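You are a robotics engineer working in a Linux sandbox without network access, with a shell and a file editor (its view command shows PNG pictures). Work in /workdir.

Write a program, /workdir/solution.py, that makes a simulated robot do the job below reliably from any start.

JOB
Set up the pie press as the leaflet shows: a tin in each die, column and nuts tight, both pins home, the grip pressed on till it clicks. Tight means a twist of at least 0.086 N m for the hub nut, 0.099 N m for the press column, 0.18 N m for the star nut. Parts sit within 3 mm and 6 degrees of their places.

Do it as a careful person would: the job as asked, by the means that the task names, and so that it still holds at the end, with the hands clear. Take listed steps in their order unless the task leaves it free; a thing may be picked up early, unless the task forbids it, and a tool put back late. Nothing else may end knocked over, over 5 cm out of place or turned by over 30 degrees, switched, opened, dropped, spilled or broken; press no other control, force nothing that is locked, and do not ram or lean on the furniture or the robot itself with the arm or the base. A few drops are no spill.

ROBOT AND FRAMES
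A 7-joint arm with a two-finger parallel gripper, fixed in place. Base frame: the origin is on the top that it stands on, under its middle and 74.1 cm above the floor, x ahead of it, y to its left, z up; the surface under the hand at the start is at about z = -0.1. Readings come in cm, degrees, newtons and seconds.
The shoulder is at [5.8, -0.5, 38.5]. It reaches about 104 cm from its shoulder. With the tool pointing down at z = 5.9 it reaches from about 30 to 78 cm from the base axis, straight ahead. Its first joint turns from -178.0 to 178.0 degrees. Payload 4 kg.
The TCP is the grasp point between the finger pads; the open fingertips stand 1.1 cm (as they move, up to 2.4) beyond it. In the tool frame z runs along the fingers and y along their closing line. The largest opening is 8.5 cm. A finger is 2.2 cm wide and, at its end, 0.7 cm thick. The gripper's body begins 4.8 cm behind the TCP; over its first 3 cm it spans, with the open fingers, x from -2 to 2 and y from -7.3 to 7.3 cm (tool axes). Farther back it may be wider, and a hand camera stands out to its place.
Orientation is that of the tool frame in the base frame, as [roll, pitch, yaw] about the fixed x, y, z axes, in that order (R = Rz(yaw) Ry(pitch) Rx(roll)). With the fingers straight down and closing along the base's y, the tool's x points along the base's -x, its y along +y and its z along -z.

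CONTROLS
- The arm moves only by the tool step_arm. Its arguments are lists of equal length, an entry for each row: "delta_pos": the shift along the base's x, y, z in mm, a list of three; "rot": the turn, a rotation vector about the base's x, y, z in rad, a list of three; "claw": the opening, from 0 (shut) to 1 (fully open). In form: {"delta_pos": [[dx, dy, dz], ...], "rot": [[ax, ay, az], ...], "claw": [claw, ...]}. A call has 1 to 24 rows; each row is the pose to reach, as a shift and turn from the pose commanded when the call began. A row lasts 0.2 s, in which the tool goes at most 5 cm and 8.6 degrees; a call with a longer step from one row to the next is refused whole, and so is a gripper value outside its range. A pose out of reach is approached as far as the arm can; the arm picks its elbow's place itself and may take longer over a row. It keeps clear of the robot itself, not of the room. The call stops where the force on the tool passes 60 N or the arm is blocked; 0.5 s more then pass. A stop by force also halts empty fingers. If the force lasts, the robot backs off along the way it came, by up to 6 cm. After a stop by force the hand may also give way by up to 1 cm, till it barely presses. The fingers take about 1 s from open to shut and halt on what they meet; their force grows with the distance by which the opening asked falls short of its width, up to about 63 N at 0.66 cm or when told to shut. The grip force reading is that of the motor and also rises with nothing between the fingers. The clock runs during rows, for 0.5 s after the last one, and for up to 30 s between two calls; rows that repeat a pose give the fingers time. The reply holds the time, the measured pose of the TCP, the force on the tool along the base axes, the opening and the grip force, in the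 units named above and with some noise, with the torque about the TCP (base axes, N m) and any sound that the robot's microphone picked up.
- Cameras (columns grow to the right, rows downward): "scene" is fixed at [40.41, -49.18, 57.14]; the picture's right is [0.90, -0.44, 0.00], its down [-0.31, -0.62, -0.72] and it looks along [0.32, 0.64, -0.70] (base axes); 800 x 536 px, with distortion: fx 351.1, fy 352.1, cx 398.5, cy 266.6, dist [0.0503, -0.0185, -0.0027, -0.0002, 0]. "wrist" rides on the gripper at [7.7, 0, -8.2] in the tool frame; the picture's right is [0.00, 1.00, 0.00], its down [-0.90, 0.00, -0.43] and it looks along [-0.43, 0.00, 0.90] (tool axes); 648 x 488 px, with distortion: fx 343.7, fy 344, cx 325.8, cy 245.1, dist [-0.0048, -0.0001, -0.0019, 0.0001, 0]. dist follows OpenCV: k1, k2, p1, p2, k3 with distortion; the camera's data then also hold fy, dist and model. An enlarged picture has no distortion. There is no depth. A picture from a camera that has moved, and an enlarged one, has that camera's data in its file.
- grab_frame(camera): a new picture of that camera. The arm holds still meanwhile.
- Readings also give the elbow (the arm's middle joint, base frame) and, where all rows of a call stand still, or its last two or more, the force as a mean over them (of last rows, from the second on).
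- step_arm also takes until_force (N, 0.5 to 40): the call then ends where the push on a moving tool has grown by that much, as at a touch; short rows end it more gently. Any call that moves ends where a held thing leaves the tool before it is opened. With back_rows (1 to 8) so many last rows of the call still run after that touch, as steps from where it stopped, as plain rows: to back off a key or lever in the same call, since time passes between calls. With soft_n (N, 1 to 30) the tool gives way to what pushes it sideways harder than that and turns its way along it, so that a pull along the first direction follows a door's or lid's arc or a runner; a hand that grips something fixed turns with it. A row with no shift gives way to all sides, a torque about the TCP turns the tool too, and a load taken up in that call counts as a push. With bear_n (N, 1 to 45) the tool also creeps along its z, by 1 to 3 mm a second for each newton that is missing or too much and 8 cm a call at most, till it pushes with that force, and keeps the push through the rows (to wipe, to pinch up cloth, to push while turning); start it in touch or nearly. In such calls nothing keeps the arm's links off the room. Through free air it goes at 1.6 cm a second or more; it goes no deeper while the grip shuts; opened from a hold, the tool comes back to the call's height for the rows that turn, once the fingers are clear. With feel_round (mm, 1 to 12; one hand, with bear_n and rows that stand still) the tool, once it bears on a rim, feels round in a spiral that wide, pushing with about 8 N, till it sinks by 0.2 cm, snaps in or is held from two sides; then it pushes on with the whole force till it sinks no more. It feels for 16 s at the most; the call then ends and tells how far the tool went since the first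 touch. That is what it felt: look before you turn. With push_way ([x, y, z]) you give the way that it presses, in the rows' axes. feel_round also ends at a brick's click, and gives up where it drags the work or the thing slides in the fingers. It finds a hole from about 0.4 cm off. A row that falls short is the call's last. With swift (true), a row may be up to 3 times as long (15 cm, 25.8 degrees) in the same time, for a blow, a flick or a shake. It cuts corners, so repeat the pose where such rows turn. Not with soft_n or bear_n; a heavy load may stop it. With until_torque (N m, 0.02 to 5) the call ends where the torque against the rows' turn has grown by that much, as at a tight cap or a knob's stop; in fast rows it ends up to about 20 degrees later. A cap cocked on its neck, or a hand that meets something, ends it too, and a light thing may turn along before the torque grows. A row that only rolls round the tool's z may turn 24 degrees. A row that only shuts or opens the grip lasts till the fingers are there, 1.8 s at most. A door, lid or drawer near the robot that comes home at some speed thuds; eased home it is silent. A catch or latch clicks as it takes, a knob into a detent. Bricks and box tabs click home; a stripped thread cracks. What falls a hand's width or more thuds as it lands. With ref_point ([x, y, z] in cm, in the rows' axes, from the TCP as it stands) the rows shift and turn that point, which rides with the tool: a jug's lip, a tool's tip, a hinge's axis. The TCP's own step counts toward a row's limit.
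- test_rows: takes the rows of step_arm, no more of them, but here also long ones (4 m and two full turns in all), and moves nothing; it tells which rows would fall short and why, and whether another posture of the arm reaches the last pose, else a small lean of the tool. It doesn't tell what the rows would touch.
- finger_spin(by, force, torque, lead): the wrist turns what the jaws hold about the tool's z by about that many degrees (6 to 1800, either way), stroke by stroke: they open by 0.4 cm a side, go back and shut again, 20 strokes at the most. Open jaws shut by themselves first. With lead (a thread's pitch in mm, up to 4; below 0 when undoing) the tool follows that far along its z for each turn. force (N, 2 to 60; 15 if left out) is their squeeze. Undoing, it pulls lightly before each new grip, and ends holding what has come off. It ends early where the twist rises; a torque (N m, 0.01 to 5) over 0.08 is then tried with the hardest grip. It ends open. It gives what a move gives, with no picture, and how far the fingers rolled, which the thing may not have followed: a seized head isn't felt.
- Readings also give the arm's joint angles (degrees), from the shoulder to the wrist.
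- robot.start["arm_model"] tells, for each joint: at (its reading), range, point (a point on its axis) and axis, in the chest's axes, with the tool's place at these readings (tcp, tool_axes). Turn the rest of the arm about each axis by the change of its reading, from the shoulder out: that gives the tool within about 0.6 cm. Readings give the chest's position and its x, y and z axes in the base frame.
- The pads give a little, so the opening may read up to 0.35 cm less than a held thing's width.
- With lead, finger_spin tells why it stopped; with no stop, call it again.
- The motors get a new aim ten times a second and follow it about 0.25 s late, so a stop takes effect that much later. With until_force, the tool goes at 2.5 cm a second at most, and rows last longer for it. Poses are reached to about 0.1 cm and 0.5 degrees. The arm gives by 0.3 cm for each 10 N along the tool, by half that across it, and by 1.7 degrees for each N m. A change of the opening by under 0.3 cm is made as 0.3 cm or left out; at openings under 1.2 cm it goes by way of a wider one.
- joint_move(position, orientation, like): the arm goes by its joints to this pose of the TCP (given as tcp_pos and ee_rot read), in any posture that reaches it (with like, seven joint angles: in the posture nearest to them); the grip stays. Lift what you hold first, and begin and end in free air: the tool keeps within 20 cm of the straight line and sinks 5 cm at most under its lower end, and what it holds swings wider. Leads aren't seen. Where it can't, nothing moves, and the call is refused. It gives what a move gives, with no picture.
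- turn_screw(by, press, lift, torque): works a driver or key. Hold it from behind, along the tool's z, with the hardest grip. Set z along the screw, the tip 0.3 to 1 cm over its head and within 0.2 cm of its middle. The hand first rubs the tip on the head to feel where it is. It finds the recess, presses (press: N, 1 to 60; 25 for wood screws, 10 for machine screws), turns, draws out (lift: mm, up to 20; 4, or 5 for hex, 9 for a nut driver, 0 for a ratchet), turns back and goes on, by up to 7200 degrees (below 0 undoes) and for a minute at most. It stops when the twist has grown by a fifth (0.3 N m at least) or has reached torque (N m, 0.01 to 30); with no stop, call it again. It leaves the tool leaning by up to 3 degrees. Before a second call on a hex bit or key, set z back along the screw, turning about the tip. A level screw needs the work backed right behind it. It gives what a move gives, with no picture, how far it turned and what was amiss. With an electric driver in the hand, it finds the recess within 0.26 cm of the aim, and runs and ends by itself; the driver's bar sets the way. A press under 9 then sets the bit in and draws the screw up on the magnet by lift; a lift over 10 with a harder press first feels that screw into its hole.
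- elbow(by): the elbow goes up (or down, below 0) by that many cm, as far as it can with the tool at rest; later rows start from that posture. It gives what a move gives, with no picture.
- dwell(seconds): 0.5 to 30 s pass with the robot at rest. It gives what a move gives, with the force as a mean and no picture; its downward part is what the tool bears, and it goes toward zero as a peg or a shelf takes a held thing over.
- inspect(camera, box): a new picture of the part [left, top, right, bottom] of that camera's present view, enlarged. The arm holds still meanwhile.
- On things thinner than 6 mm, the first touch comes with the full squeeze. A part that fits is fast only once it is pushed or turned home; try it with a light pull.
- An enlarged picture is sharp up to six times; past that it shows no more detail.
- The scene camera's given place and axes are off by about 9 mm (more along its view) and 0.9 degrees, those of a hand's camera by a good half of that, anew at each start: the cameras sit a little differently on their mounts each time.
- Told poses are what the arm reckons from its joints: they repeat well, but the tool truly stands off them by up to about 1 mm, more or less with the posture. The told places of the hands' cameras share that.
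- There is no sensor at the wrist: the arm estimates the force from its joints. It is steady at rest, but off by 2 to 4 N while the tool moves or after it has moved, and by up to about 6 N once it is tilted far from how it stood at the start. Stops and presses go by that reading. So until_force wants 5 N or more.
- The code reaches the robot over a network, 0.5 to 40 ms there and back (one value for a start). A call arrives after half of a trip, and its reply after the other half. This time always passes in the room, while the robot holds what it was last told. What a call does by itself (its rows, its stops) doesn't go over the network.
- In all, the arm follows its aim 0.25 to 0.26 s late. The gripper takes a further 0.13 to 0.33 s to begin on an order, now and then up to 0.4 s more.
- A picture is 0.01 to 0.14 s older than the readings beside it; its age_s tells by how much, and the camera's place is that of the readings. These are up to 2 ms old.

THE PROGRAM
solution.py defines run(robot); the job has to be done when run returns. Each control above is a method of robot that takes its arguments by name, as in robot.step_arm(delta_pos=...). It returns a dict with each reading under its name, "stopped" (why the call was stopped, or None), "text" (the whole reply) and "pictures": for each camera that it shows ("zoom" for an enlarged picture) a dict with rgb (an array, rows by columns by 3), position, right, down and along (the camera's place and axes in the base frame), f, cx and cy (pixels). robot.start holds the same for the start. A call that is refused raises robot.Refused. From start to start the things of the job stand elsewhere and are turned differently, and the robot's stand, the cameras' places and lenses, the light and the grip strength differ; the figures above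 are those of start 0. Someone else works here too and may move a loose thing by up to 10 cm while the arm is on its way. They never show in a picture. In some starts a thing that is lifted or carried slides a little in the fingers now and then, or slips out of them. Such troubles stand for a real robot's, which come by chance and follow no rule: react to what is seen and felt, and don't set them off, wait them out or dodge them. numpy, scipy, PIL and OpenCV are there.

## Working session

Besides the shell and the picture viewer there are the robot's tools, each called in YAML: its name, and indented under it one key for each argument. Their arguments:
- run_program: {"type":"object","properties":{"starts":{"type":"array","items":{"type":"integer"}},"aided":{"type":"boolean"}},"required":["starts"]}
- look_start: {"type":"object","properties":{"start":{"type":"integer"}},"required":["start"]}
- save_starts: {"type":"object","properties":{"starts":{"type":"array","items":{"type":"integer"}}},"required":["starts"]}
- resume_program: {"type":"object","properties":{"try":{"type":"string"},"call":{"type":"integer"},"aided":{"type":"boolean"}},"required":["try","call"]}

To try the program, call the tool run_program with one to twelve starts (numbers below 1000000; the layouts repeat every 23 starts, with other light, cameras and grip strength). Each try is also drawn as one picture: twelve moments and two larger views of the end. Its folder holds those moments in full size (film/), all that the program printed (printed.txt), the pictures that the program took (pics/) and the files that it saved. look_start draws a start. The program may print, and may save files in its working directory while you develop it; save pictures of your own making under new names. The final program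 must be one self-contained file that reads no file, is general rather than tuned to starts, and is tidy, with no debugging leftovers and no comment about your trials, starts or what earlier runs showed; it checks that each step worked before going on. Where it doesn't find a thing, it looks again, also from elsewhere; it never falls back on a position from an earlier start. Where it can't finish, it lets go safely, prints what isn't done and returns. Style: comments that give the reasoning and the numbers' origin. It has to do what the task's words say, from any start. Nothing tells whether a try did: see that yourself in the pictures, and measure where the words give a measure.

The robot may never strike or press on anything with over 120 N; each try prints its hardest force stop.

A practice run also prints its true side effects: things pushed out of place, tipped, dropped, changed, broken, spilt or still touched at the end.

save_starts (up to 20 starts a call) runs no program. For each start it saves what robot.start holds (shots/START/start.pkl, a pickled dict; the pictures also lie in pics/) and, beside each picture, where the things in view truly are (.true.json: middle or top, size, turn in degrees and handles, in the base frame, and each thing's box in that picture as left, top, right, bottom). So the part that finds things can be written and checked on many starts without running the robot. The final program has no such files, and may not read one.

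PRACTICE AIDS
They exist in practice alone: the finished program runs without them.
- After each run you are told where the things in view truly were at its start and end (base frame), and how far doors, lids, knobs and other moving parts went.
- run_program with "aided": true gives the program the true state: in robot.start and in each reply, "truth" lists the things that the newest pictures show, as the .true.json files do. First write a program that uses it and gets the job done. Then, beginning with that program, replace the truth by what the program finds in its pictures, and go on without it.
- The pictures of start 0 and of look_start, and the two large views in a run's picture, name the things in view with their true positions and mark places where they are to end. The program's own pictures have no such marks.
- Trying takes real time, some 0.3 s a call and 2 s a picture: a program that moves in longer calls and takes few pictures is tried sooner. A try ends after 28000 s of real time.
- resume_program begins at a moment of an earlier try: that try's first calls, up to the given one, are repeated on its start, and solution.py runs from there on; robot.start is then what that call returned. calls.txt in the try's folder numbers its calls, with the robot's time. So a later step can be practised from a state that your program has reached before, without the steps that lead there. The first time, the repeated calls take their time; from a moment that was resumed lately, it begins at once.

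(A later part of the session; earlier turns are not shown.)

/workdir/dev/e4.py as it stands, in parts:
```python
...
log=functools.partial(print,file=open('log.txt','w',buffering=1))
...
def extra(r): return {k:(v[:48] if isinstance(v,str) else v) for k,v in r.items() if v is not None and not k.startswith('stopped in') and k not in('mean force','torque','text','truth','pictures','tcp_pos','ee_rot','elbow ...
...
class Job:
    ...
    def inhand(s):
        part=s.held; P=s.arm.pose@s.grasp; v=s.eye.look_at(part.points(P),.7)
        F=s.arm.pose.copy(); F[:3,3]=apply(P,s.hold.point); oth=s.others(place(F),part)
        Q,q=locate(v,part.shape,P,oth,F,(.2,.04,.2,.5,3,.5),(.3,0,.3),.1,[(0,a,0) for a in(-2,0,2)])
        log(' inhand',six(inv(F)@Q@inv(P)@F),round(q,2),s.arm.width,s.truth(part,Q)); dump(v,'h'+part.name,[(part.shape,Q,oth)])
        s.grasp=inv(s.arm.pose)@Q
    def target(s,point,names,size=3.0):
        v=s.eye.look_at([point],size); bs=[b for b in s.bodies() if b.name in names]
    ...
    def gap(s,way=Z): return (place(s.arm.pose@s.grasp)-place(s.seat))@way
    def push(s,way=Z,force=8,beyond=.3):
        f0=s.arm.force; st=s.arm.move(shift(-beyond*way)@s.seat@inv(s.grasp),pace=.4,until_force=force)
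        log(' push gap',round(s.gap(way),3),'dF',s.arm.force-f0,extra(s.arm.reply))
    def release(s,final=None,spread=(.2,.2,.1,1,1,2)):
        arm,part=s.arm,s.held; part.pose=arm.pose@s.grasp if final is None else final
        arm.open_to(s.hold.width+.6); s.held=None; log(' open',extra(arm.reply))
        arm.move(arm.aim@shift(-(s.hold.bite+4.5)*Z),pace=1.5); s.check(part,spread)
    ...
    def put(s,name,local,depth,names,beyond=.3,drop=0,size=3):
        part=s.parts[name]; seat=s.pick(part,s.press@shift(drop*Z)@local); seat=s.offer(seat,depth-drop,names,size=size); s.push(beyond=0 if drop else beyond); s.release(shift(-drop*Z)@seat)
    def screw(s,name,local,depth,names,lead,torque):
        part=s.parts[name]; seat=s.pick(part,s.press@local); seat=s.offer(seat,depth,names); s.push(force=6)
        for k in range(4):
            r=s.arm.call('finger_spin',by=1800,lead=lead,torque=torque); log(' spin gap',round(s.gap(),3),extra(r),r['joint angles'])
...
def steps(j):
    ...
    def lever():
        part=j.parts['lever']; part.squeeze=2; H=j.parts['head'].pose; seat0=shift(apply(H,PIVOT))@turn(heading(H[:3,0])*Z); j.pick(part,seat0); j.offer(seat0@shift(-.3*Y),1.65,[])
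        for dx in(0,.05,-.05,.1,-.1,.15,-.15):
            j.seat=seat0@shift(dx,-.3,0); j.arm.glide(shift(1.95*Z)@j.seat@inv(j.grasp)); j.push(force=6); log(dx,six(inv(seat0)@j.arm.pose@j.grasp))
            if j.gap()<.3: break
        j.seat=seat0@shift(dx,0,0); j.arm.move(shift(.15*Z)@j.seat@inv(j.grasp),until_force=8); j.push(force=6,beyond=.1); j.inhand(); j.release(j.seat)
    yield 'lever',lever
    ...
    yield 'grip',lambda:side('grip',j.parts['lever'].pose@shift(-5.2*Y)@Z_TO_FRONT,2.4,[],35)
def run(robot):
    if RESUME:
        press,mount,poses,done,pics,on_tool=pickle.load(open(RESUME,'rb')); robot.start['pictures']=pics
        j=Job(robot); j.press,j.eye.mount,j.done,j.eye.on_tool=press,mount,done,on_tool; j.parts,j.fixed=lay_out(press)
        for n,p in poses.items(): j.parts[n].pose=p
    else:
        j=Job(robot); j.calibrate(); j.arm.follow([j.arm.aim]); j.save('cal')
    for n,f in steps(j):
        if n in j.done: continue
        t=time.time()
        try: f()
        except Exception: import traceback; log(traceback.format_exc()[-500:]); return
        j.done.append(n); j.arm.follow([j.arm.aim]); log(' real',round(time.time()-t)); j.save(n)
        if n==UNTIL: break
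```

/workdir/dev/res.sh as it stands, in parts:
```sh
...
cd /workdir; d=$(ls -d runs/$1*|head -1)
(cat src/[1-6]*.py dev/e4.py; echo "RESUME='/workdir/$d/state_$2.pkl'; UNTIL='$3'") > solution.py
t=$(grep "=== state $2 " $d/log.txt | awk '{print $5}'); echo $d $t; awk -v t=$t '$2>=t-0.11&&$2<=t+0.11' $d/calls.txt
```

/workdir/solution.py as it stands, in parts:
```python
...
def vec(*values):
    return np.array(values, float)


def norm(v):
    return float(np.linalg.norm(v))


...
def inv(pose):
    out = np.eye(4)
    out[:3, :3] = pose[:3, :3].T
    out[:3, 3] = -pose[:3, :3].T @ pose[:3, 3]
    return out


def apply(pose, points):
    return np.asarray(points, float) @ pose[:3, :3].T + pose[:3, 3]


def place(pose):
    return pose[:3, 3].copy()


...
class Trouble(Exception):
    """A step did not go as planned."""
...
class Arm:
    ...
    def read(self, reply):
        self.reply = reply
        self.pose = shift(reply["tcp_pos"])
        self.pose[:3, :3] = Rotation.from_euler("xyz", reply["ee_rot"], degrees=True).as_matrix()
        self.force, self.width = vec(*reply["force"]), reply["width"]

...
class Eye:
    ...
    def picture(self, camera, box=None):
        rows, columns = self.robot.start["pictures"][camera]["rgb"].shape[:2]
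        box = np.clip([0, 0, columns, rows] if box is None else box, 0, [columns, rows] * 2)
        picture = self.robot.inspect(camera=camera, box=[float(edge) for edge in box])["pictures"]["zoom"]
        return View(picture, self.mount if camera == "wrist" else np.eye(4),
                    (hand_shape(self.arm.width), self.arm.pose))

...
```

View /workdir/tmp/v.png

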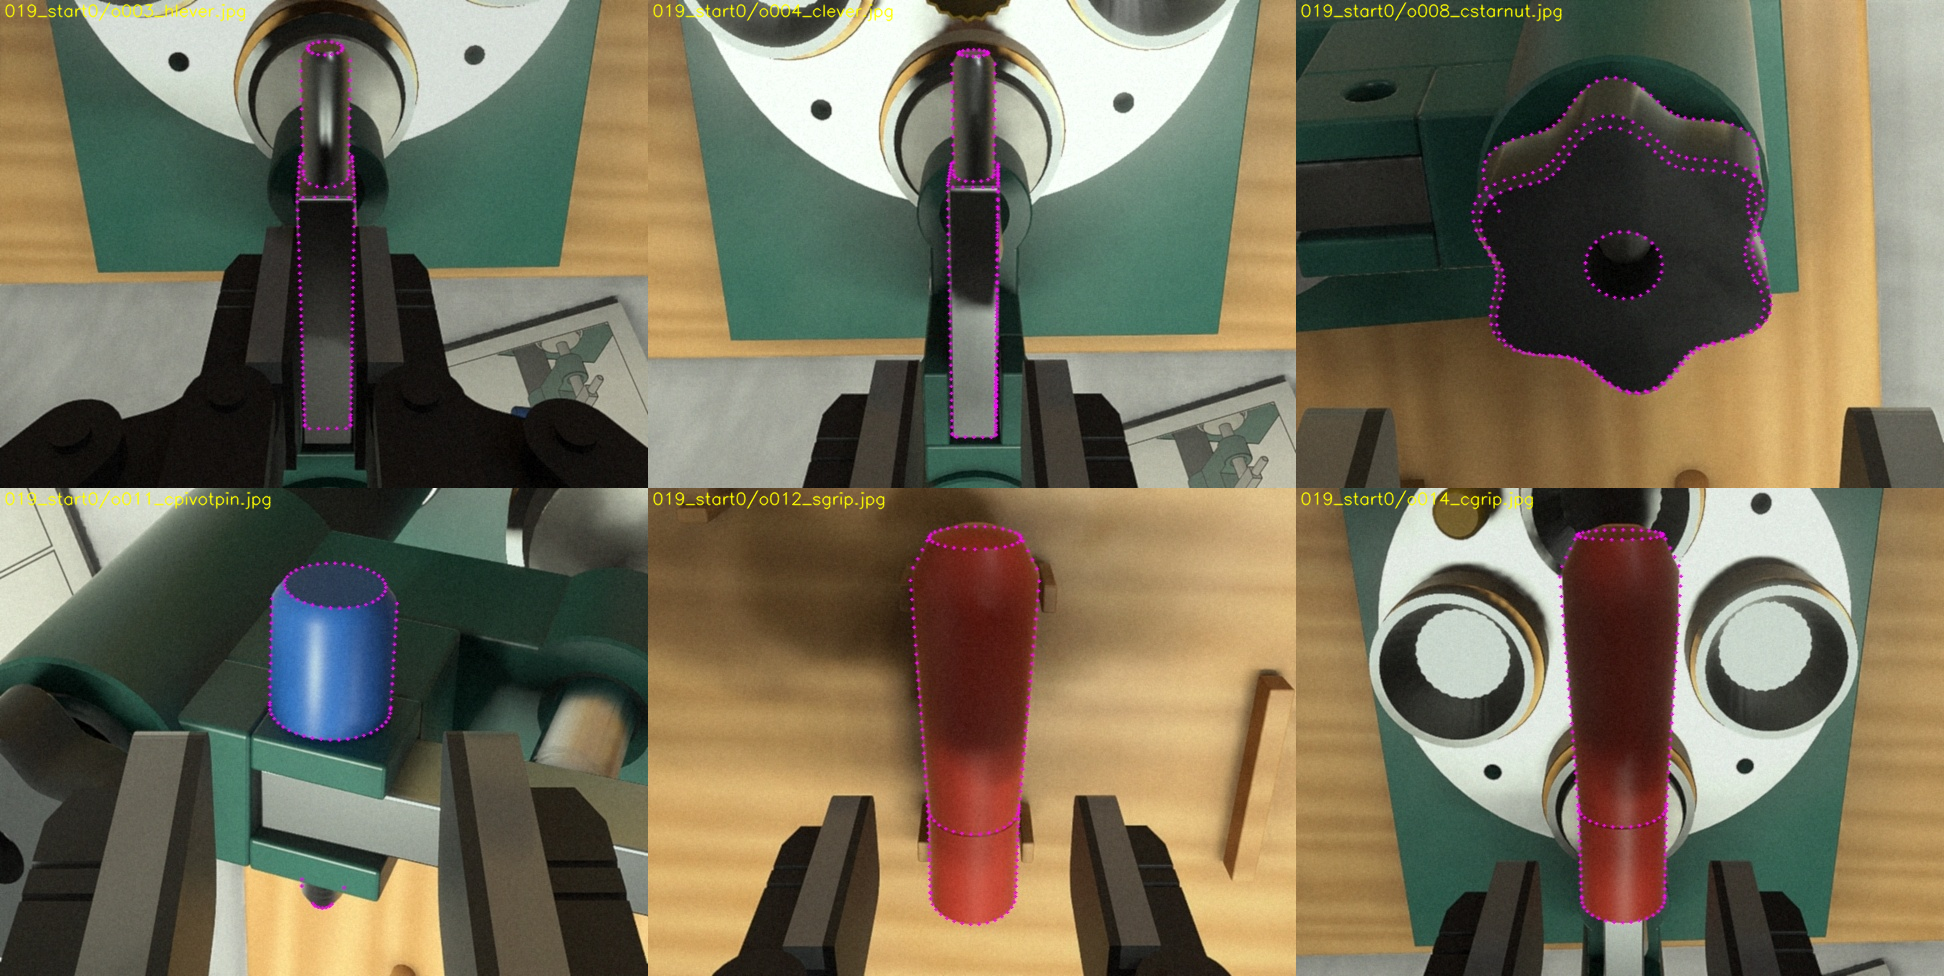

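View /workdir/runs/019_start0/film.png

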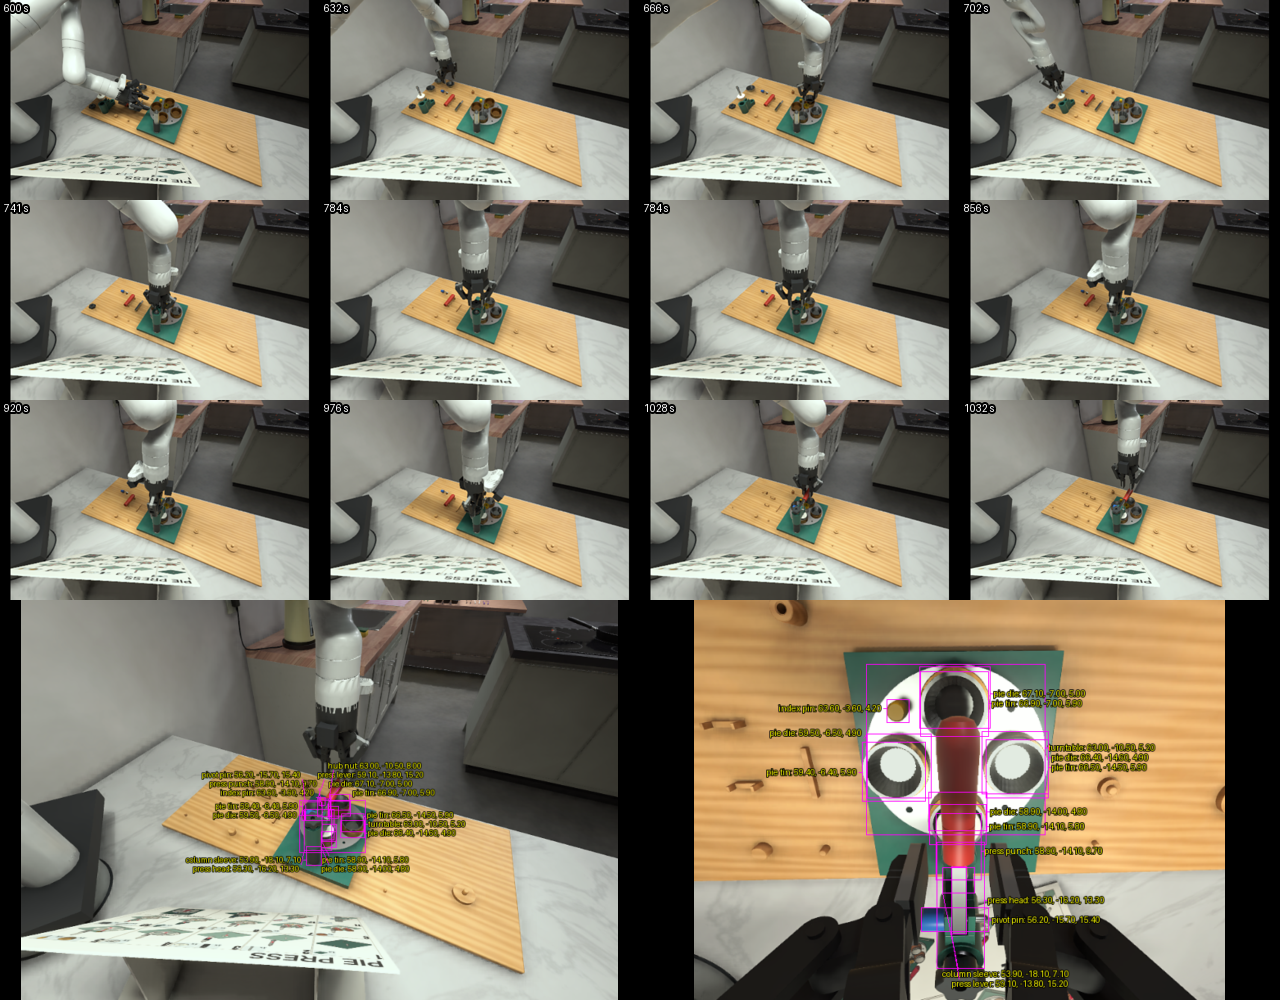

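```bash
cd /workdir && python3 - <<'EOF'
s=open('dev/e4.py').read()
s=s.replace("def run(robot):\n",'''class Spy:
    def __init__(s,robot):
        s.r=robot; s.start=robot.start; s.Refused=robot.Refused; s.last={}; s.n=0; s.note(robot.start,'start')
    def note(s,r,name):
        odd={k:v for k,v in extra(r).items() if k not in('t','force','width','grasp_force','stopped','fingers rolled','strokes')}
        if odd: log('  !call',s.n,name,odd)
        for t in r.get('truth',[]) if r.get('pictures') else []:
            old=s.last.setdefault(t['name'],[]); c=vec(*t['centre'])
            if old and s.n and min(norm(c-o) for o in old)>.4 and not(JOB and JOB[0].held and t['name'].endswith(JOB[0].held.name.rstrip(' 1234')) and norm(c-place(JOB[0].arm.pose))<9):
                log('  !moved',s.n,t['name'],apply(inv(JOB[0].press),c) if hasattr(JOB[0],'press') else ('base',c),t['tilt'],t['yaw'])
            old.append(c)
    def __getattr__(s,name):
        def f(**k):
            r=getattr(s.r,name)(**k); s.n+=1; s.note(r,name); return r
        return f
def run(robot):
    robot=Spy(robot)
''')
s=s.replace("log(traceback.format_exc()[-500:]); return","log(traceback.format_exc()[-300:]); robot.dwell(seconds=2); j.eye.picture('wrist'); j.eye.picture('scene'); return")
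s=s.replace("        s.grasp=inv(s.arm.pose)@Q\n","        if q<.4 or s.arm.reply['grasp_force']<3: raise Trouble('lost')\n        s.grasp=inv(s.arm.pose)@Q\n")
s=s.replace("s.push(beyond=0 if drop else beyond); s.release","s.push(beyond=0 if drop else beyond)\n        if s.gap()>.3: s.push(force=12,beyond=0 if drop else beyond)\n        if s.gap()>.3: raise Trouble('blocked')\n        s.release")
s=s.replace("j.inhand(); j.release(j.seat)","j.release(j.seat)")
open('dev/e4.py','w').write(s)
EOF
(cat src/[1-6]*.py dev/e4.py; echo "RESUME=None; UNTIL='end'") > solution.py; df -h . | tail -1;  du -sh runs/017*
```

```text
/dev/vda        252G  2.0G   80G   3% /
61M	runs/017_start0
```

run_program:
  starts: [1,2,4,5,6,7,8,9]
  aided: true

```text
start 1: the program ran to its end; ended at 1036 s after 365 calls; force stops 0; side effects: none; picture: runs/020_start1/film.png
truly, at the start (base frame, cm): thrust washer middle [73.1, -12.1, 1.6], turned 142.0 degrees; turntable middle [84.4, -22.8, 3.2], turned 142.0 degrees; index pin middle [59.2, 19.7, 3.0], turned 142.0 degrees; pie die middle [100.6, -12.6, 2.0], turned 142.0 degrees; pie tin middle [39.5, 35.9, 1.8], turned 142.0 degrees; pie die middle [93.5, -7.1, 2.0], turned 142.0 degrees; pie tin middle [46.6, 30.3, 1.8], turned 142.0 degrees; pie die middle [86.4, -1.5, 2.0], turned 142.0 degrees; pie tin middle [53.6, 24.8, 1.8], turned 142.0 degrees; pie die middle [77.5, -4.7, 2.0], turned 142.0 degrees; pie tin middle [34.2, 29.2, 1.8], turned 142.0 degrees; column sleeve middle [36.6, 7.0, 3.7], turned 142.0 degrees; press punch middle [29.0, 22.5, 5.5], turned 142.0 degrees; press head middle [32.8, 14.4, 3.9], turned 142.0 degrees; press lever middle [49.3, 10.3, 2.2], turned 142.0 degrees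; pivot pin middle [42.5, 24.0, 2.3], turned 32.0 degrees
truly, at the end (base frame, cm): turntable middle [61.1, 0.2, 4.5], turned -128.0 degrees; index pin middle [60.2, 7.1, 3.5], turned 131.0 degrees; pie die middle [56.9, 3.5, 4.2], turned 143.0 degrees; pie tin middle [64.4, 4.6, 5.2], turned 111.0 degrees; pie die middle [64.4, 4.4, 4.3], turned 71.0 degrees; pie tin middle [65.4, -3.2, 5.1], turned 134.0 degrees; pie die middle [65.3, -3.2, 4.2], turned 122.0 degrees; pie tin middle [57.8, -4.1, 5.1], turned 119.0 degrees; pie die middle [57.8, -4.0, 4.1], turned 104.0 degrees; pie tin middle [56.8, 3.5, 5.1], turned 143.0 degrees; column sleeve middle [53.8, -9.1, 6.3], turned 137.0 degrees; press punch middle [57.8, -4.2, 9.0], turned 102.0 degrees; press head middle [55.7, -6.7, 12.6], turned 140.0 degrees; press lever middle [58.0, -4.0, 14.5], turned 139.0 degrees; pivot pin middle [55.5, -6.3, 14.6], turned -122.0 degrees; hub nut middle [61.1, 0.2, 7.2], turned 162.0 degrees

start 2: the program ran to its end; ended at 244 s after 83 calls; force stops 0; side effects: pp table is still touched; picture: runs/020_start2/film.png
truly, at the start (base frame, cm): thrust washer middle [74.5, -13.2, 2.0], turned 140.0 degrees; turntable middle [85.5, -24.3, 3.6], turned 140.0 degrees; index pin middle [61.6, 18.9, 3.3], turned 140.0 degrees; pie die middle [102.0, -14.6, 2.4], turned 140.0 degrees; pie tin middle [42.3, 35.6, 2.1], turned 140.0 degrees; pie die middle [95.0, -8.9, 2.4], turned 140.0 degrees; pie tin middle [49.2, 29.9, 2.1], turned 140.0 degrees; pie die middle [88.1, -3.1, 2.4], turned 140.0 degrees; pie tin middle [56.1, 24.1, 2.1], turned 140.0 degrees; pie die middle [79.2, -6.1, 2.4], turned 140.0 degrees; pie tin middle [36.9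, 29.1, 2.1], turned 140.0 degrees; column sleeve middle [38.6, 6.9, 4.1], turned 140.0 degrees; press punch middle [31.4, 22.5, 5.8], turned 140.0 degrees; press head middle [35.1, 14.4, 4.2], turned 140.0 degrees; press lever middle [51.4, 9.8, 2.5], turned 140.0 degrees; pivot pin middle [45.0, 23.7, 2.6], turned 31.0 degrees
truly, at the end (base frame, cm): thrust washer middle [63.9, 0.7, 3.0], turned 150.0 degrees; turntable middle [81.2, -22.7, 4.3], turned 141.0 degrees; index pin middle [61.6, 18.9, 3.3], turned 140.0 degrees; pie die middle [102.0, -14.6, 2.4], turned 140.0 degrees; pie tin middle [42.3, 35.6, 2.1], turned 140.0 degrees; pie die middle [95.0, -8.9, 2.4], turned 140.0 degrees; pie tin middle [49.2, 29.9, 2.1], turned 140.0 degrees; pie die middle [88.1, -3.1, 2.4], turned 140.0 degrees; pie tin middle [56.1, 24.1, 2.1], turned 140.0 degrees; pie die middle [79.2, -6.1, 2.4], turned 140.0 degrees; pie tin middle [36.9, 29.1, 2.1], turned 140.0 degrees; column sleeve middle [56.4, -8.3, 6.7], turned 142.0 degrees; press punch middle [31.4, 22.5, 5.8], turned 140.0 degrees; press head middle [35.0, 14.4, 4.2], turned 140.0 degrees; press lever middle [51.4, 9.8, 2.5], turned 140.0 degrees; pivot pin middle [44.9, 23.6, 2.6], turned 51.0 degrees

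start 4: the program crashed; ended at 13 s after 15 calls; force stops 0; side effects: none; picture: runs/020_start4/film.png
truly, at the start (base frame, cm): thrust washer middle [74.6, -15.8, 2.3], turned 137.0 degrees; turntable middle [84.8, -27.5, 3.9], turned 137.0 degrees; index pin middle [63.6, 17.1, 3.6], turned 137.0 degrees; pie die middle [101.9, -18.8, 2.7], turned 137.0 degrees; pie tin middle [45.3, 34.9, 2.4], turned 137.0 degrees; pie die middle [95.3, -12.7, 2.7], turned 137.0 degrees; pie tin middle [51.9, 28.8, 2.4], turned 137.0 degrees; pie die middle [88.8, -6.5, 2.7], turned 137.0 degrees; pie tin middle [58.5, 22.6, 2.4], turned 137.0 degrees; pie die middle [79.6, -8.9, 2.7], turned 137.0 degrees; pie tin middle [39.5, 28.7, 2.4], turned 137.0 degrees; column sleeve middle [39.9, 6.4, 4.4], turned 137.0 degrees; press punch middle [33.7, 22.5, 6.2], turned 137.0 degrees; press head middle [36.8, 14.2, 4.5], turned 137.0 degrees; press lever middle [52.9, 8.6, 2.8], turned 137.0 degrees; pivot pin middle [47.3, 22.8, 2.9], turned 27.0 degrees
truly, at the end (base frame, cm): thrust washer middle [74.6, -15.8, 2.3], turned 137.0 degrees; turntable middle [84.8, -27.5, 3.9], turned 137.0 degrees; index pin middle [63.6, 17.1, 3.6], turned 137.0 degrees; pie die middle [101.9, -18.8, 2.7], turned 137.0 degrees; pie tin middle [45.3, 34.9, 2.4], turned 137.0 degrees; pie die middle [95.3, -12.7, 2.7], turned 137.0 degrees; pie tin middle [51.9, 28.8, 2.4], turned 137.0 degrees; pie die middle [88.8, -6.5, 2.7], turned 137.0 degrees; pie tin middle [58.5, 22.6, 2.4], turned 137.0 degrees; pie die middle [79.6, -8.9, 2.7], turned 137.0 degrees; pie tin middle [39.5, 28.7, 2.4], turned 137.0 degrees; column sleeve middle [39.9, 6.4, 4.4], turned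 137.0 degrees; press punch middle [33.7, 22.5, 6.2], turned 137.0 degrees; press head middle [36.8, 14.2, 4.5], turned 137.0 degrees; press lever middle [52.9, 8.6, 2.8], turned 137.0 degrees; pivot pin middle [47.3, 22.8, 2.9], turned 27.0 degrees
Traceback (most recent call last):
  File "solution.py", line 1030, in run
    j=Job(robot); j.calibrate(); j.arm.follow([j.arm.aim]); j.save('cal')
                  ~~~~~~~~~~~^^
  File "solution.py", line 865, in calibrate
    goal=eye.viewpoint(mid,dist,b+yaw,lean); arm.move(goal)
                                             ~~~~~~~~^^^^^^
  File "solution.py", line 622, in move
    return self.follow(poses, **options)
           ~~~~~~~~~~~^^^^^^^^^^^^^^^^^^
  File "solution.py", line 604, in follow
    self.read(self.robot.step_arm(
              ~~~~~~~~~~~~~~~~~~~^
  File "solution.py", line 1021, in f
    r=getattr(s.r,name)(**k); s.n+=1; s.note(r,name); return r
Refused: row 1 steps farther than a row can; nothing moved

start 5: the program ran to its end; ended at 493 s after 131 calls; force stops 0; side effects: none; picture: runs/020_start5/film.png
truly, at the start (base frame, cm): thrust washer middle [74.2, -10.5, 1.7], turned 140.0 degrees; turntable middle [85.1, -21.6, 3.3], turned 140.0 degrees; index pin middle [61.3, 21.7, 3.1], turned 140.0 degrees; pie die middle [101.6, -11.9, 2.1], turned 140.0 degrees; pie tin middle [42.0, 38.4, 1.9], turned 140.0 degrees; pie die middle [94.7, -6.1, 2.1], turned 140.0 degrees; pie tin middle [49.0, 32.7, 1.9], turned 140.0 degrees; pie die middle [87.8, -0.4, 2.1], turned 140.0 degrees; pie tin middle [55.9, 26.9, 1.9], turned 140.0 degrees; pie die middle [78.8, -3.3, 2.1], turned 140.0 degrees; pie tin middle [36.6, 31.9, 1.9], turned 140.0 degrees; column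 sleeve middle [38.3, 9.7, 3.8], turned 140.0 degrees; press punch middle [31.2, 25.4, 5.6], turned 140.0 degrees; press head middle [34.8, 17.2, 4.0], turned 140.0 degrees; press lever middle [51.1, 12.6, 2.3], turned 140.0 degrees; pivot pin middle [44.7, 26.5, 2.4], turned 30.0 degrees
truly, at the end (base frame, cm): turntable middle [63.7, 3.4, 4.6], turned -130.0 degrees; index pin middle [63.1, 10.4, 3.6], turned 130.0 degrees; pie die middle [101.6, -11.9, 2.1], turned 140.0 degrees; pie tin middle [42.0, 38.4, 1.9], turned 140.0 degrees; pie die middle [94.7, -6.1, 2.1], turned 140.0 degrees; pie tin middle [49.0, 32.7, 1.9], turned 140.0 degrees; pie die middle [87.8, -0.4, 2.1], turned 140.0 degrees; pie tin middle [55.9, 26.9, 1.9], turned 140.0 degrees; pie die middle [79.6, -9.1, 2.1], turned 140.0 degrees; pie tin middle [36.6, 31.9, 1.9], turned 140.0 degrees; column sleeve middle [56.1, -5.6, 6.5], turned 149.0 degrees; press punch middle [31.2, 25.4, 5.6], turned 140.0 degrees; press head middle [34.8, 17.2, 4.0], turned 140.0 degrees; press lever middle [51.1, 12.6, 2.3], turned 140.0 degrees; pivot pin middle [44.6, 26.4, 2.3], turned 51.0 degrees; hub nut middle [63.7, 3.5, 7.3], turned 152.0 degrees

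start 6: the program ran to its end; ended at 566 s after 169 calls; force stops 0; side effects: none; picture: runs/020_start6/film.png
truly, at the start (base frame, cm): thrust washer middle [74.1, -13.5, 1.6], turned 141.0 degrees; turntable middle [85.1, -24.4, 3.2], turned 141.0 degrees; index pin middle [60.8, 18.6, 2.9], turned 141.0 degrees; pie die middle [101.5, -14.6, 2.0], turned 141.0 degrees; pie tin middle [41.4, 35.1, 1.7], turned 141.0 degrees; pie die middle [94.6, -8.9, 2.0], turned 141.0 degrees; pie tin middle [48.4, 29.4, 1.7], turned 141.0 degrees; pie die middle [87.6, -3.2, 2.0], turned 141.0 degrees; pie tin middle [55.4, 23.7, 1.7], turned 141.0 degrees; pie die middle [78.6, -6.2, 2.0], turned 141.0 degrees; pie tin middle [36.0, 28.5, 1.7], turned 141.0 degrees; column sleeve middle [37.9, 6.3, 3.7], turned 141.0 degrees; press punch middle [30.7, 21.9, 5.4], turned 141.0 degrees; press head middle [34.4, 13.8, 3.8], turned 141.0 degrees; press lever middle [50.7, 9.4, 2.1], turned 141.0 degrees; pivot pin middle [44.2, 23.2, 2.2], turned 31.0 degrees
truly, at the end (base frame, cm): turntable middle [63.4, 0.3, 4.4], turned 140.0 degrees; index pin middle [62.8, 7.3, 3.5], turned 130.0 degrees; pie die middle [101.5, -14.6, 2.0], turned 141.0 degrees; pie tin middle [41.4, 35.1, 1.7], turned 141.0 degrees; pie die middle [94.6, -8.9, 2.0], turned 139.0 degrees; pie tin middle [48.4, 29.4, 1.7], turned 141.0 degrees; pie die middle [67.5, -3.0, 4.1], turned 111.0 degrees; pie tin middle [55.4, 23.7, 1.7], turned 141.0 degrees; pie die middle [60.0, -3.8, 4.1], turned 91.0 degrees; pie tin middle [36.0, 28.5, 1.7], turned 141.0 degrees; column sleeve middle [56.0, -8.8, 6.3], turned 135.0 degrees; press punch middle [30.7, 21.9, 5.4], turned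 141.0 degrees; press head middle [34.4, 13.8, 3.8], turned 141.0 degrees; press lever middle [50.7, 9.4, 2.1], turned 141.0 degrees; pivot pin middle [44.1, 23.1, 2.2], turned 52.0 degrees; hub nut middle [63.4, 0.4, 7.2], turned 160.0 degrees

start 7: the program ran to its end; ended at 25 s after 26 calls; force stops 0; side effects: none; picture: runs/020_start7/film.png
truly, at the start (base frame, cm): thrust washer middle [69.4, -24.5, 2.3], turned 131.0 degrees; turntable middle [78.5, -37.1, 3.9], turned 131.0 degrees; index pin middle [61.6, 9.3, 3.6], turned 131.0 degrees; pie die middle [96.3, -30.1, 2.7], turned 131.0 degrees; pie tin middle [45.1, 28.7, 2.4], turned 131.0 degrees; pie die middle [90.4, -23.3, 2.7], turned 131.0 degrees; pie tin middle [51.0, 22.0, 2.4], turned 131.0 degrees; pie die middle [84.4, -16.6, 2.7], turned 131.0 degrees; pie tin middle [57.0, 15.2, 2.4], turned 131.0 degrees; pie die middle [75.1, -18.1, 2.7], turned 131.0 degrees; pie tin middle [38.7, 23.1, 2.4], turned 131.0 degrees; column sleeve middle [37.0, 0.9, 4.4], turned 131.0 degrees; press punch middle [32.3, 17.5, 6.1], turned 131.0 degrees; press head middle [34.7, 8.9, 4.5], turned 131.0 degrees; press lever middle [50.1, 1.8, 2.8], turned 131.0 degrees; pivot pin middle [45.9, 16.5, 2.9], turned 22.0 degrees
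truly, at the end (base frame, cm): thrust washer middle [69.4, -24.5, 2.3], turned 131.0 degrees; turntable middle [78.5, -37.1, 3.9], turned 131.0 degrees; index pin middle [61.6, 9.3, 3.6], turned 131.0 degrees; pie die middle [96.3, -30.1, 2.7], turned 131.0 degrees; pie tin middle [45.1, 28.7, 2.4], turned 131.0 degrees; pie die middle [90.4, -23.3, 2.7], turned 131.0 degrees; pie tin middle [51.0, 22.0, 2.4], turned 131.0 degrees; pie die middle [84.4, -16.6, 2.7], turned 131.0 degrees; pie tin middle [57.0, 15.2, 2.4], turned 131.0 degrees; pie die middle [75.1, -18.1, 2.7], turned 131.0 degrees; pie tin middle [38.7, 23.1, 2.4], turned 131.0 degrees; column sleeve middle [37.0, 0.9, 4.4], turned 131.0 degrees; press punch middle [32.3, 17.5, 6.1], turned 131.0 degrees; press head middle [34.7, 8.9, 4.5], turned 131.0 degrees; press lever middle [50.1, 1.8, 2.8], turned 131.0 degrees; pivot pin middle [45.9, 16.5, 2.9], turned 22.0 degrees

start 8: the program ran to its end; ended at 241 s after 83 calls; force stops 0; side effects: pp table is still touched; picture: runs/020_start8/film.png
truly, at the start (base frame, cm): thrust washer middle [71.5, -17.6, 2.3], turned 136.0 degrees; turntable middle [81.7, -29.4, 3.9], turned 136.0 degrees; index pin middle [60.8, 15.4, 3.6], turned 136.0 degrees; pie die middle [98.8, -20.9, 2.7], turned 136.0 degrees; pie tin middle [42.7, 33.4, 2.4], turned 136.0 degrees; pie die middle [92.3, -14.6, 2.7], turned 136.0 degrees; pie tin middle [49.2, 27.1, 2.4], turned 136.0 degrees; pie die middle [85.8, -8.4, 2.7], turned 136.0 degrees; pie tin middle [55.7, 20.9, 2.4], turned 136.0 degrees; pie die middle [76.6, -10.8, 2.7], turned 136.0 degrees; pie tin middle [36.8, 27.2, 2.4], turned 136.0 degrees; column sleeve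 middle [37.0, 4.9, 4.4], turned 136.0 degrees; press punch middle [31.0, 21.1, 6.2], turned 136.0 degrees; press head middle [34.0, 12.7, 4.5], turned 136.0 degrees; press lever middle [50.0, 7.0, 2.8], turned 136.0 degrees; pivot pin middle [44.5, 21.2, 2.9], turned 26.0 degrees
truly, at the end (base frame, cm): thrust washer middle [61.9, -3.0, 3.3], turned 146.0 degrees; turntable middle [77.3, -27.3, 3.8], turned 136.0 degrees; index pin middle [60.8, 15.4, 3.6], turned 136.0 degrees; pie die middle [98.8, -20.9, 2.7], turned 136.0 degrees; pie die middle [92.3, -14.6, 2.7], turned 136.0 degrees; pie die middle [85.8, -8.4, 2.7], turned 136.0 degrees; pie die middle [76.6, -10.8, 2.7], turned 136.0 degrees; column sleeve middle [53.8, -11.5, 7.0], turned 109.0 degrees; press head middle [34.0, 12.7, 4.5], turned 136.0 degrees; press lever middle [50.0, 7.0, 2.8], turned 136.0 degrees; hub nut middle [66.3, -23.0, 2.2], turned 136.0 degrees; press column middle [53.8, -11.5, 10.5], turned 130.0 degrees; star nut middle [25.8, 15.6, 2.2], turned 136.0 degrees; lever grip middle [45.9, 12.9, 3.1], turned 136.0 degrees; press base middle [60.2, -4.8, 4.8], turned 136.0 degrees; wooden prep board middle [62.6, -2.2, 1.9], turned 136.0 degrees

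start 9: the program ran to its end; ended at 549 s after 163 calls; force stops 0; side effects: none; picture: runs/020_start9/film.png
truly, at the start (base frame, cm): thrust washer middle [71.6, -15.8, 2.3], turned 138.0 degrees; turntable middle [82.1, -27.3, 3.9], turned 138.0 degrees; index pin middle [60.0, 16.9, 3.7], turned 138.0 degrees; pie die middle [99.0, -18.3, 2.7], turned 138.0 degrees; pie tin middle [41.3, 34.3, 2.5], turned 138.0 degrees; pie die middle [92.3, -12.2, 2.7], turned 138.0 degrees; pie tin middle [48.0, 28.3, 2.5], turned 138.0 degrees; pie die middle [85.6, -6.2, 2.7], turned 138.0 degrees; pie tin middle [54.7, 22.2, 2.5], turned 138.0 degrees; pie die middle [76.6, -8.8, 2.7], turned 138.0 degrees; pie tin middle [35.7, 28.0, 2.5], turned 138.0 degrees; column sleeve middle [36.5, 5.7, 4.5], turned 138.0 degrees; press punch middle [30.0, 21.6, 6.2], turned 138.0 degrees; press head middle [33.3, 13.3, 4.6], turned 138.0 degrees; press lever middle [49.4, 8.1, 2.9], turned 138.0 degrees; pivot pin middle [43.5, 22.2, 3.0], turned 28.0 degrees
truly, at the end (base frame, cm): turntable middle [61.6, -1.5, 5.2], turned -133.0 degrees; index pin middle [61.3, 5.5, 4.3], turned 127.0 degrees; pie die middle [99.0, -18.3, 2.7], turned 138.0 degrees; pie die middle [85.8, -5.5, 2.7], turned 137.0 degrees; pie tin middle [48.0, 28.3, 2.5], turned 138.0 degrees; pie die middle [65.5, -5.1, 4.9], turned 101.0 degrees; pie tin middle [54.7, 22.2, 2.5], turned 138.0 degrees; pie die middle [58.0, -5.4, 4.9], turned 109.0 degrees; pie tin middle [35.7, 28.0, 2.5], turned 138.0 degrees; column sleeve middle [53.7, -10.2, 7.1], turned 142.0 degrees; press punch middle [30.0, 21.6, 6.2], turned 138.0 degrees; press head middle [33.3, 13.3, 4.6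], turned 138.0 degrees; press lever middle [49.4, 8.1, 2.9], turned 138.0 degrees; pivot pin middle [43.5, 22.1, 3.0], turned 49.0 degrees; hub nut middle [61.6, -1.5, 8.0], turned 161.0 degrees; press column middle [53.8, -10.2, 10.5], turned 131.0 degrees
```

```bash
cd /workdir; for s in 1 2 4 5 6 7 8 9; do d=runs/020_start$s; echo "#### $s real $(grep '^ real' $d/log.txt | awk '{s+=$2} END{print s}') $(stat -c %y $d/log.txt | cut -c12-19)"; grep -E '!|travel miss|approach stop' $d/log.txt | cut -c1-170 | head -9; [ $s != 1 ] && grep -vE '!|File|\^\^|~~' $d/log.txt | tail -n 7 | cut -c1-210; done
```

```text
#### 1 real 1712 08:34:15
  !call 0 start {'arm_model': {'at': [50.02, 33.67, -8.24, 86.95, 5.25, 59.76, 120.45], 'range': [[-175.0, 175.0], [-126.0, 126.0], [-175.0, 175.0], [2.0, 145.0], [-175.0
  !call 3 inspect {'0.99 times; it has an f, cx and cy of its own': ''}
  !call 6 inspect {'1.79 times; it has an f, cx and cy of its own': ''}
  !call 9 inspect {'1.53 times; it has an f, cx and cy of its own': ''}
  !call 11 elbow {'out of reach, approached as far as the arm can': 'row 1'}
  !call 13 inspect {'1.52 times; it has an f, cx and cy of its own': ''}
  !call 16 inspect {'1.43 times; it has an f, cx and cy of its own': ''}
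  !call 19 inspect {'1.64 times; it has an f, cx and cy of its own': ''}
  !call 23 inspect {'3.12 times; it has an f, cx and cy of its own': ''}
#### 2 real 278 08:11:07
  !call 0 start {'arm_model': {'at': [38.96, 31.44, -11.57, 83.87, 6.52, 65.36, 128.27], 'range': [[-175.0, 175.0], [-126.0, 126.0], [-175.0, 175.0], [2.0, 145.0], [-175.
  !call 3 inspect {'0.99 times; it has an f, cx and cy of its own': ''}
  !call 6 inspect {'1.79 times; it has an f, cx and cy of its own': ''}
  !call 9 inspect {'1.52 times; it has an f, cx and cy of its own': ''}
  !call 11 elbow {'out of reach, approached as far as the arm can': 'row 1'}
  !call 13 inspect {'1.52 times; it has an f, cx and cy of its own': ''}
  !call 16 inspect {'1.41 times; it has an f, cx and cy of its own': ''}
  !call 19 inspect {'1.62 times; it has an f, cx and cy of its own': ''}
  !call 23 inspect {'3.30 times; it has an f, cx and cy of its own': ''}
chest position: [-0.0, 0.0, 38.48]
chest axes: [[1.0, 0.0, -0.0001], [0.0, 1.0, 0.0], [0.0001, 0.0, 1.0]]
stops so far: 1
stopped in row 6: the arm was blocked; the commanded pose is now the measured one
    if st or norm(place(s.arm.pose)-place(goal))>.3: log('TRAVEL',s.arm.reply['text']); raise Trouble('travel')
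<run_path>.Trouble: travel

#### 4 real  08:05:35
  !call 0 start {'arm_model': {'at': [-9.22, 38.57, 33.07, 78.29, -21.26, 69.42, -135.94], 'range': [[-175.0, 175.0], [-126.0, 126.0], [-175.0, 175.0], [2.0, 145.0], [-17
  !call 3 inspect {'0.99 times; it has an f, cx and cy of its own': ''}
  !call 6 inspect {'1.76 times; it has an f, cx and cy of its own': ''}
  !call 9 inspect {'1.52 times; it has an f, cx and cy of its own': ''}
  !call 10 step_arm {'out of reach, approached as far as the arm can': 'row 3 (row 3: joint 6, 7 at its end (1 is at the'}
  !call 11 elbow {'out of reach, approached as far as the arm can': 'row 1'}
  !call 13 inspect {'1.68 times; it has an f, cx and cy of its own': ''}
  !call 14 step_arm {'out of reach, approached as far as the arm can': 'row 1 (row 1: joint 6, 7 at its end (1 is at the'}
[53.06  0.28 28.69] 8.6 [53.8, 31.7, 70.4, 113.7, -42.5, 40.7, -160.3] 0.89
[66.79 -4.2  28.57] 3.9 [10.3, 60.9, 55.6, 41.7, -45.6, 101.8, -175.2] 0.9
{'t': 11.6, 'force': [-0.4, 0.4, 1.0], 'width': 8.53, 'grasp_force': 0.0, 'out of reach, approached as far as the arm can': 'row 1'}
[63.26 -2.38 28.84] 9.8 [17.3, 74.2, 102.1, 48.0, -83.5, 117.3, -175.1] 0.9
#### 5 real 752 08:18:44
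  !call 0 start {'arm_model': {'at': [-34.92, 42.84, -68.54, 86.84, 40.36, 77.95, 143.04], 'range': [[-175.0, 175.0], [-126.0, 126.0], [-175.0, 175.0], [2.0, 145.0], [-17
  !call 3 inspect {'0.99 times; it has an f, cx and cy of its own': ''}
  !call 6 inspect {'1.75 times; it has an f, cx and cy of its own': ''}
  !call 9 inspect {'1.51 times; it has an f, cx and cy of its own': ''}
  !call 11 elbow {'out of reach, approached as far as the arm can': 'row 1'}
  !call 13 inspect {'1.52 times; it has an f, cx and cy of its own': ''}
  !call 16 inspect {'1.41 times; it has an f, cx and cy of its own': ''}
  !call 19 inspect {'1.62 times; it has an f, cx and cy of its own': ''}
  !call 23 inspect {'3.23 times; it has an f, cx and cy of its own': ''}
plan die 1 2.31 [10, 160, 100]
 sight die 1 [-0.28  0.04  0.    0.    0.    0.  ] 0.14 truth d=[-3.98  3.99 -0.  ] tilt 0 yaw 140.0
lution.py", line 930, in pick
    s.travel(part.pose@G@shift(-(over+2)*Z)); s.sight(part)
    if q<.45: raise Trouble('not seen')
<run_path>.Trouble: not seen

#### 6 real 857 08:20:35
  !call 0 start {'arm_model': {'at': [34.92, 34.94, -9.03, 82.91, 5.81, 62.61, 134.98], 'range': [[-175.0, 175.0], [-126.0, 126.0], [-175.0, 175.0], [2.0, 145.0], [-175.0
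  !call 3 inspect {'0.99 times; it has an f, cx and cy of its own': ''}
  !call 6 inspect {'1.80 times; it has an f, cx and cy of its own': ''}
  !call 9 inspect {'1.54 times; it has an f, cx and cy of its own': ''}
  !call 11 elbow {'out of reach, approached as far as the arm can': 'row 1'}
  !call 13 inspect {'1.52 times; it has an f, cx and cy of its own': ''}
  !call 16 inspect {'1.42 times; it has an f, cx and cy of its own': ''}
  !call 19 inspect {'1.63 times; it has an f, cx and cy of its own': ''}
  !call 23 inspect {'3.09 times; it has an f, cx and cy of its own': ''}
joints allow a turn about the tool's z of: [350.0, -20.0]
chest position: [-0.01, -0.01, 38.49]
chest axes: [[1.0, 0.0, 0.0], [0.0, 1.0, 0.0], [0.0, 0.0, 1.0]]
stopped in row 1: the held thing left the tool; the commanded pose is now the measured one
    if st or norm(place(s.arm.pose)-place(goal))>.3: log('TRAVEL',s.arm.reply['text']); raise Trouble('travel')
<run_path>.Trouble: travel

#### 7 real  08:05:47
  !call 0 start {'arm_model': {'at': [-45.7, 25.99, 4.52, 92.49, -2.26, 61.64, -129.19], 'range': [[-175.0, 175.0], [-126.0, 126.0], [-175.0, 175.0], [2.0, 145.0], [-175.
  !call 3 inspect {'0.99 times; it has an f, cx and cy of its own': ''}
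  !call 6 inspect {'1.80 times; it has an f, cx and cy of its own': ''}
  !call 9 inspect {'1.54 times; it has an f, cx and cy of its own': ''}
  !call 10 step_arm {'out of reach, approached as far as the arm can': 'row 4 (row 4: joint 6, 7 at its end (1 is at the'}
  !call 11 elbow {'out of reach, approached as far as the arm can': 'row 1'}
  !call 13 inspect {'1.96 times; it has an f, cx and cy of its own': ''}
  !call 14 step_arm {'out of reach, approached as far as the arm can': 'row 1 (row 1: joint 6, 7 at its end (1 is at the'}
  !call 16 inspect {'1.98 times; it has an f, cx and cy of its own': ''}
out of reach, approached as far as the arm can: row 1 (row 1: joint 6, 7 at its end (1 is at the shoulder); short by 0.7 cm and 3.0 degrees)
joints allow a turn about the tool's z of: [0.0, -360.0]
chest position: [0.01, 0.0, 38.48]
chest axes: [[1.0, 0.0, 0.0], [0.0, 1.0, 0.0], [0.0, 0.0, 1.0]]
    if st or norm(place(s.arm.pose)-place(goal))>.3: log('TRAVEL',s.arm.reply['text']); raise Trouble('travel')
<run_path>.Trouble: travel

#### 8 real 295 08:11:34
  !call 0 start {'arm_model': {'at': [0.14, 37.98, -36.41, 89.21, 24.69, 61.01, 137.15], 'range': [[-175.0, 175.0], [-126.0, 126.0], [-175.0, 175.0], [2.0, 145.0], [-175.
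  !call 3 inspect {'0.99 times; it has an f, cx and cy of its own': ''}
  !call 6 inspect {'1.78 times; it has an f, cx and cy of its own': ''}
  !call 9 inspect {'1.53 times; it has an f, cx and cy of its own': ''}
  !call 11 elbow {'out of reach, approached as far as the arm can': 'row 1'}
  !call 13 inspect {'1.52 times; it has an f, cx and cy of its own': ''}
  !call 16 inspect {'1.41 times; it has an f, cx and cy of its own': ''}
  !call 19 inspect {'1.64 times; it has an f, cx and cy of its own': ''}
  !call 23 inspect {'3.12 times; it has an f, cx and cy of its own': ''}
chest position: [0.01, 0.0, 38.48]
chest axes: [[1.0, 0.0, -0.0002], [0.0, 1.0, 0.0001], [0.0002, -0.0001, 1.0]]
stops so far: 1
stopped in row 5: the arm was blocked; the commanded pose is now the measured one
    if st or norm(place(s.arm.pose)-place(goal))>.3: log('TRAVEL',s.arm.reply['text']); raise Trouble('travel')
<run_path>.Trouble: travel

#### 9 real 831 08:19:58
  !call 0 start {'arm_model': {'at': [28.85, 33.01, -13.7, 87.81, 8.55, 60.21, 135.31], 'range': [[-175.0, 175.0], [-126.0, 126.0], [-175.0, 175.0], [2.0, 145.0], [-175.0
  !call 3 inspect {'0.99 times; it has an f, cx and cy of its own': ''}
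  !call 6 inspect {'1.79 times; it has an f, cx and cy of its own': ''}
  !call 9 inspect {'1.53 times; it has an f, cx and cy of its own': ''}
  !call 11 elbow {'out of reach, approached as far as the arm can': 'row 1'}
  !call 13 inspect {'1.52 times; it has an f, cx and cy of its own': ''}
  !call 16 inspect {'1.42 times; it has an f, cx and cy of its own': ''}
  !call 19 inspect {'1.63 times; it has an f, cx and cy of its own': ''}
  !call 23 inspect {'2.99 times; it has an f, cx and cy of its own': ''}
plan die 3 7.07 [30, 210, 140]
 sight die 3 [ 0.31 -0.13  0.    0.    0.   -0.  ] 0.16 truth d=[ 8.98 -0.49 -0.05] tilt 0 yaw 137.0
lution.py", line 930, in pick
    s.travel(part.pose@G@shift(-(over+2)*Z)); s.sight(part)
    if q<.45: raise Trouble('not seen')
<run_path>.Trouble: not seen
```

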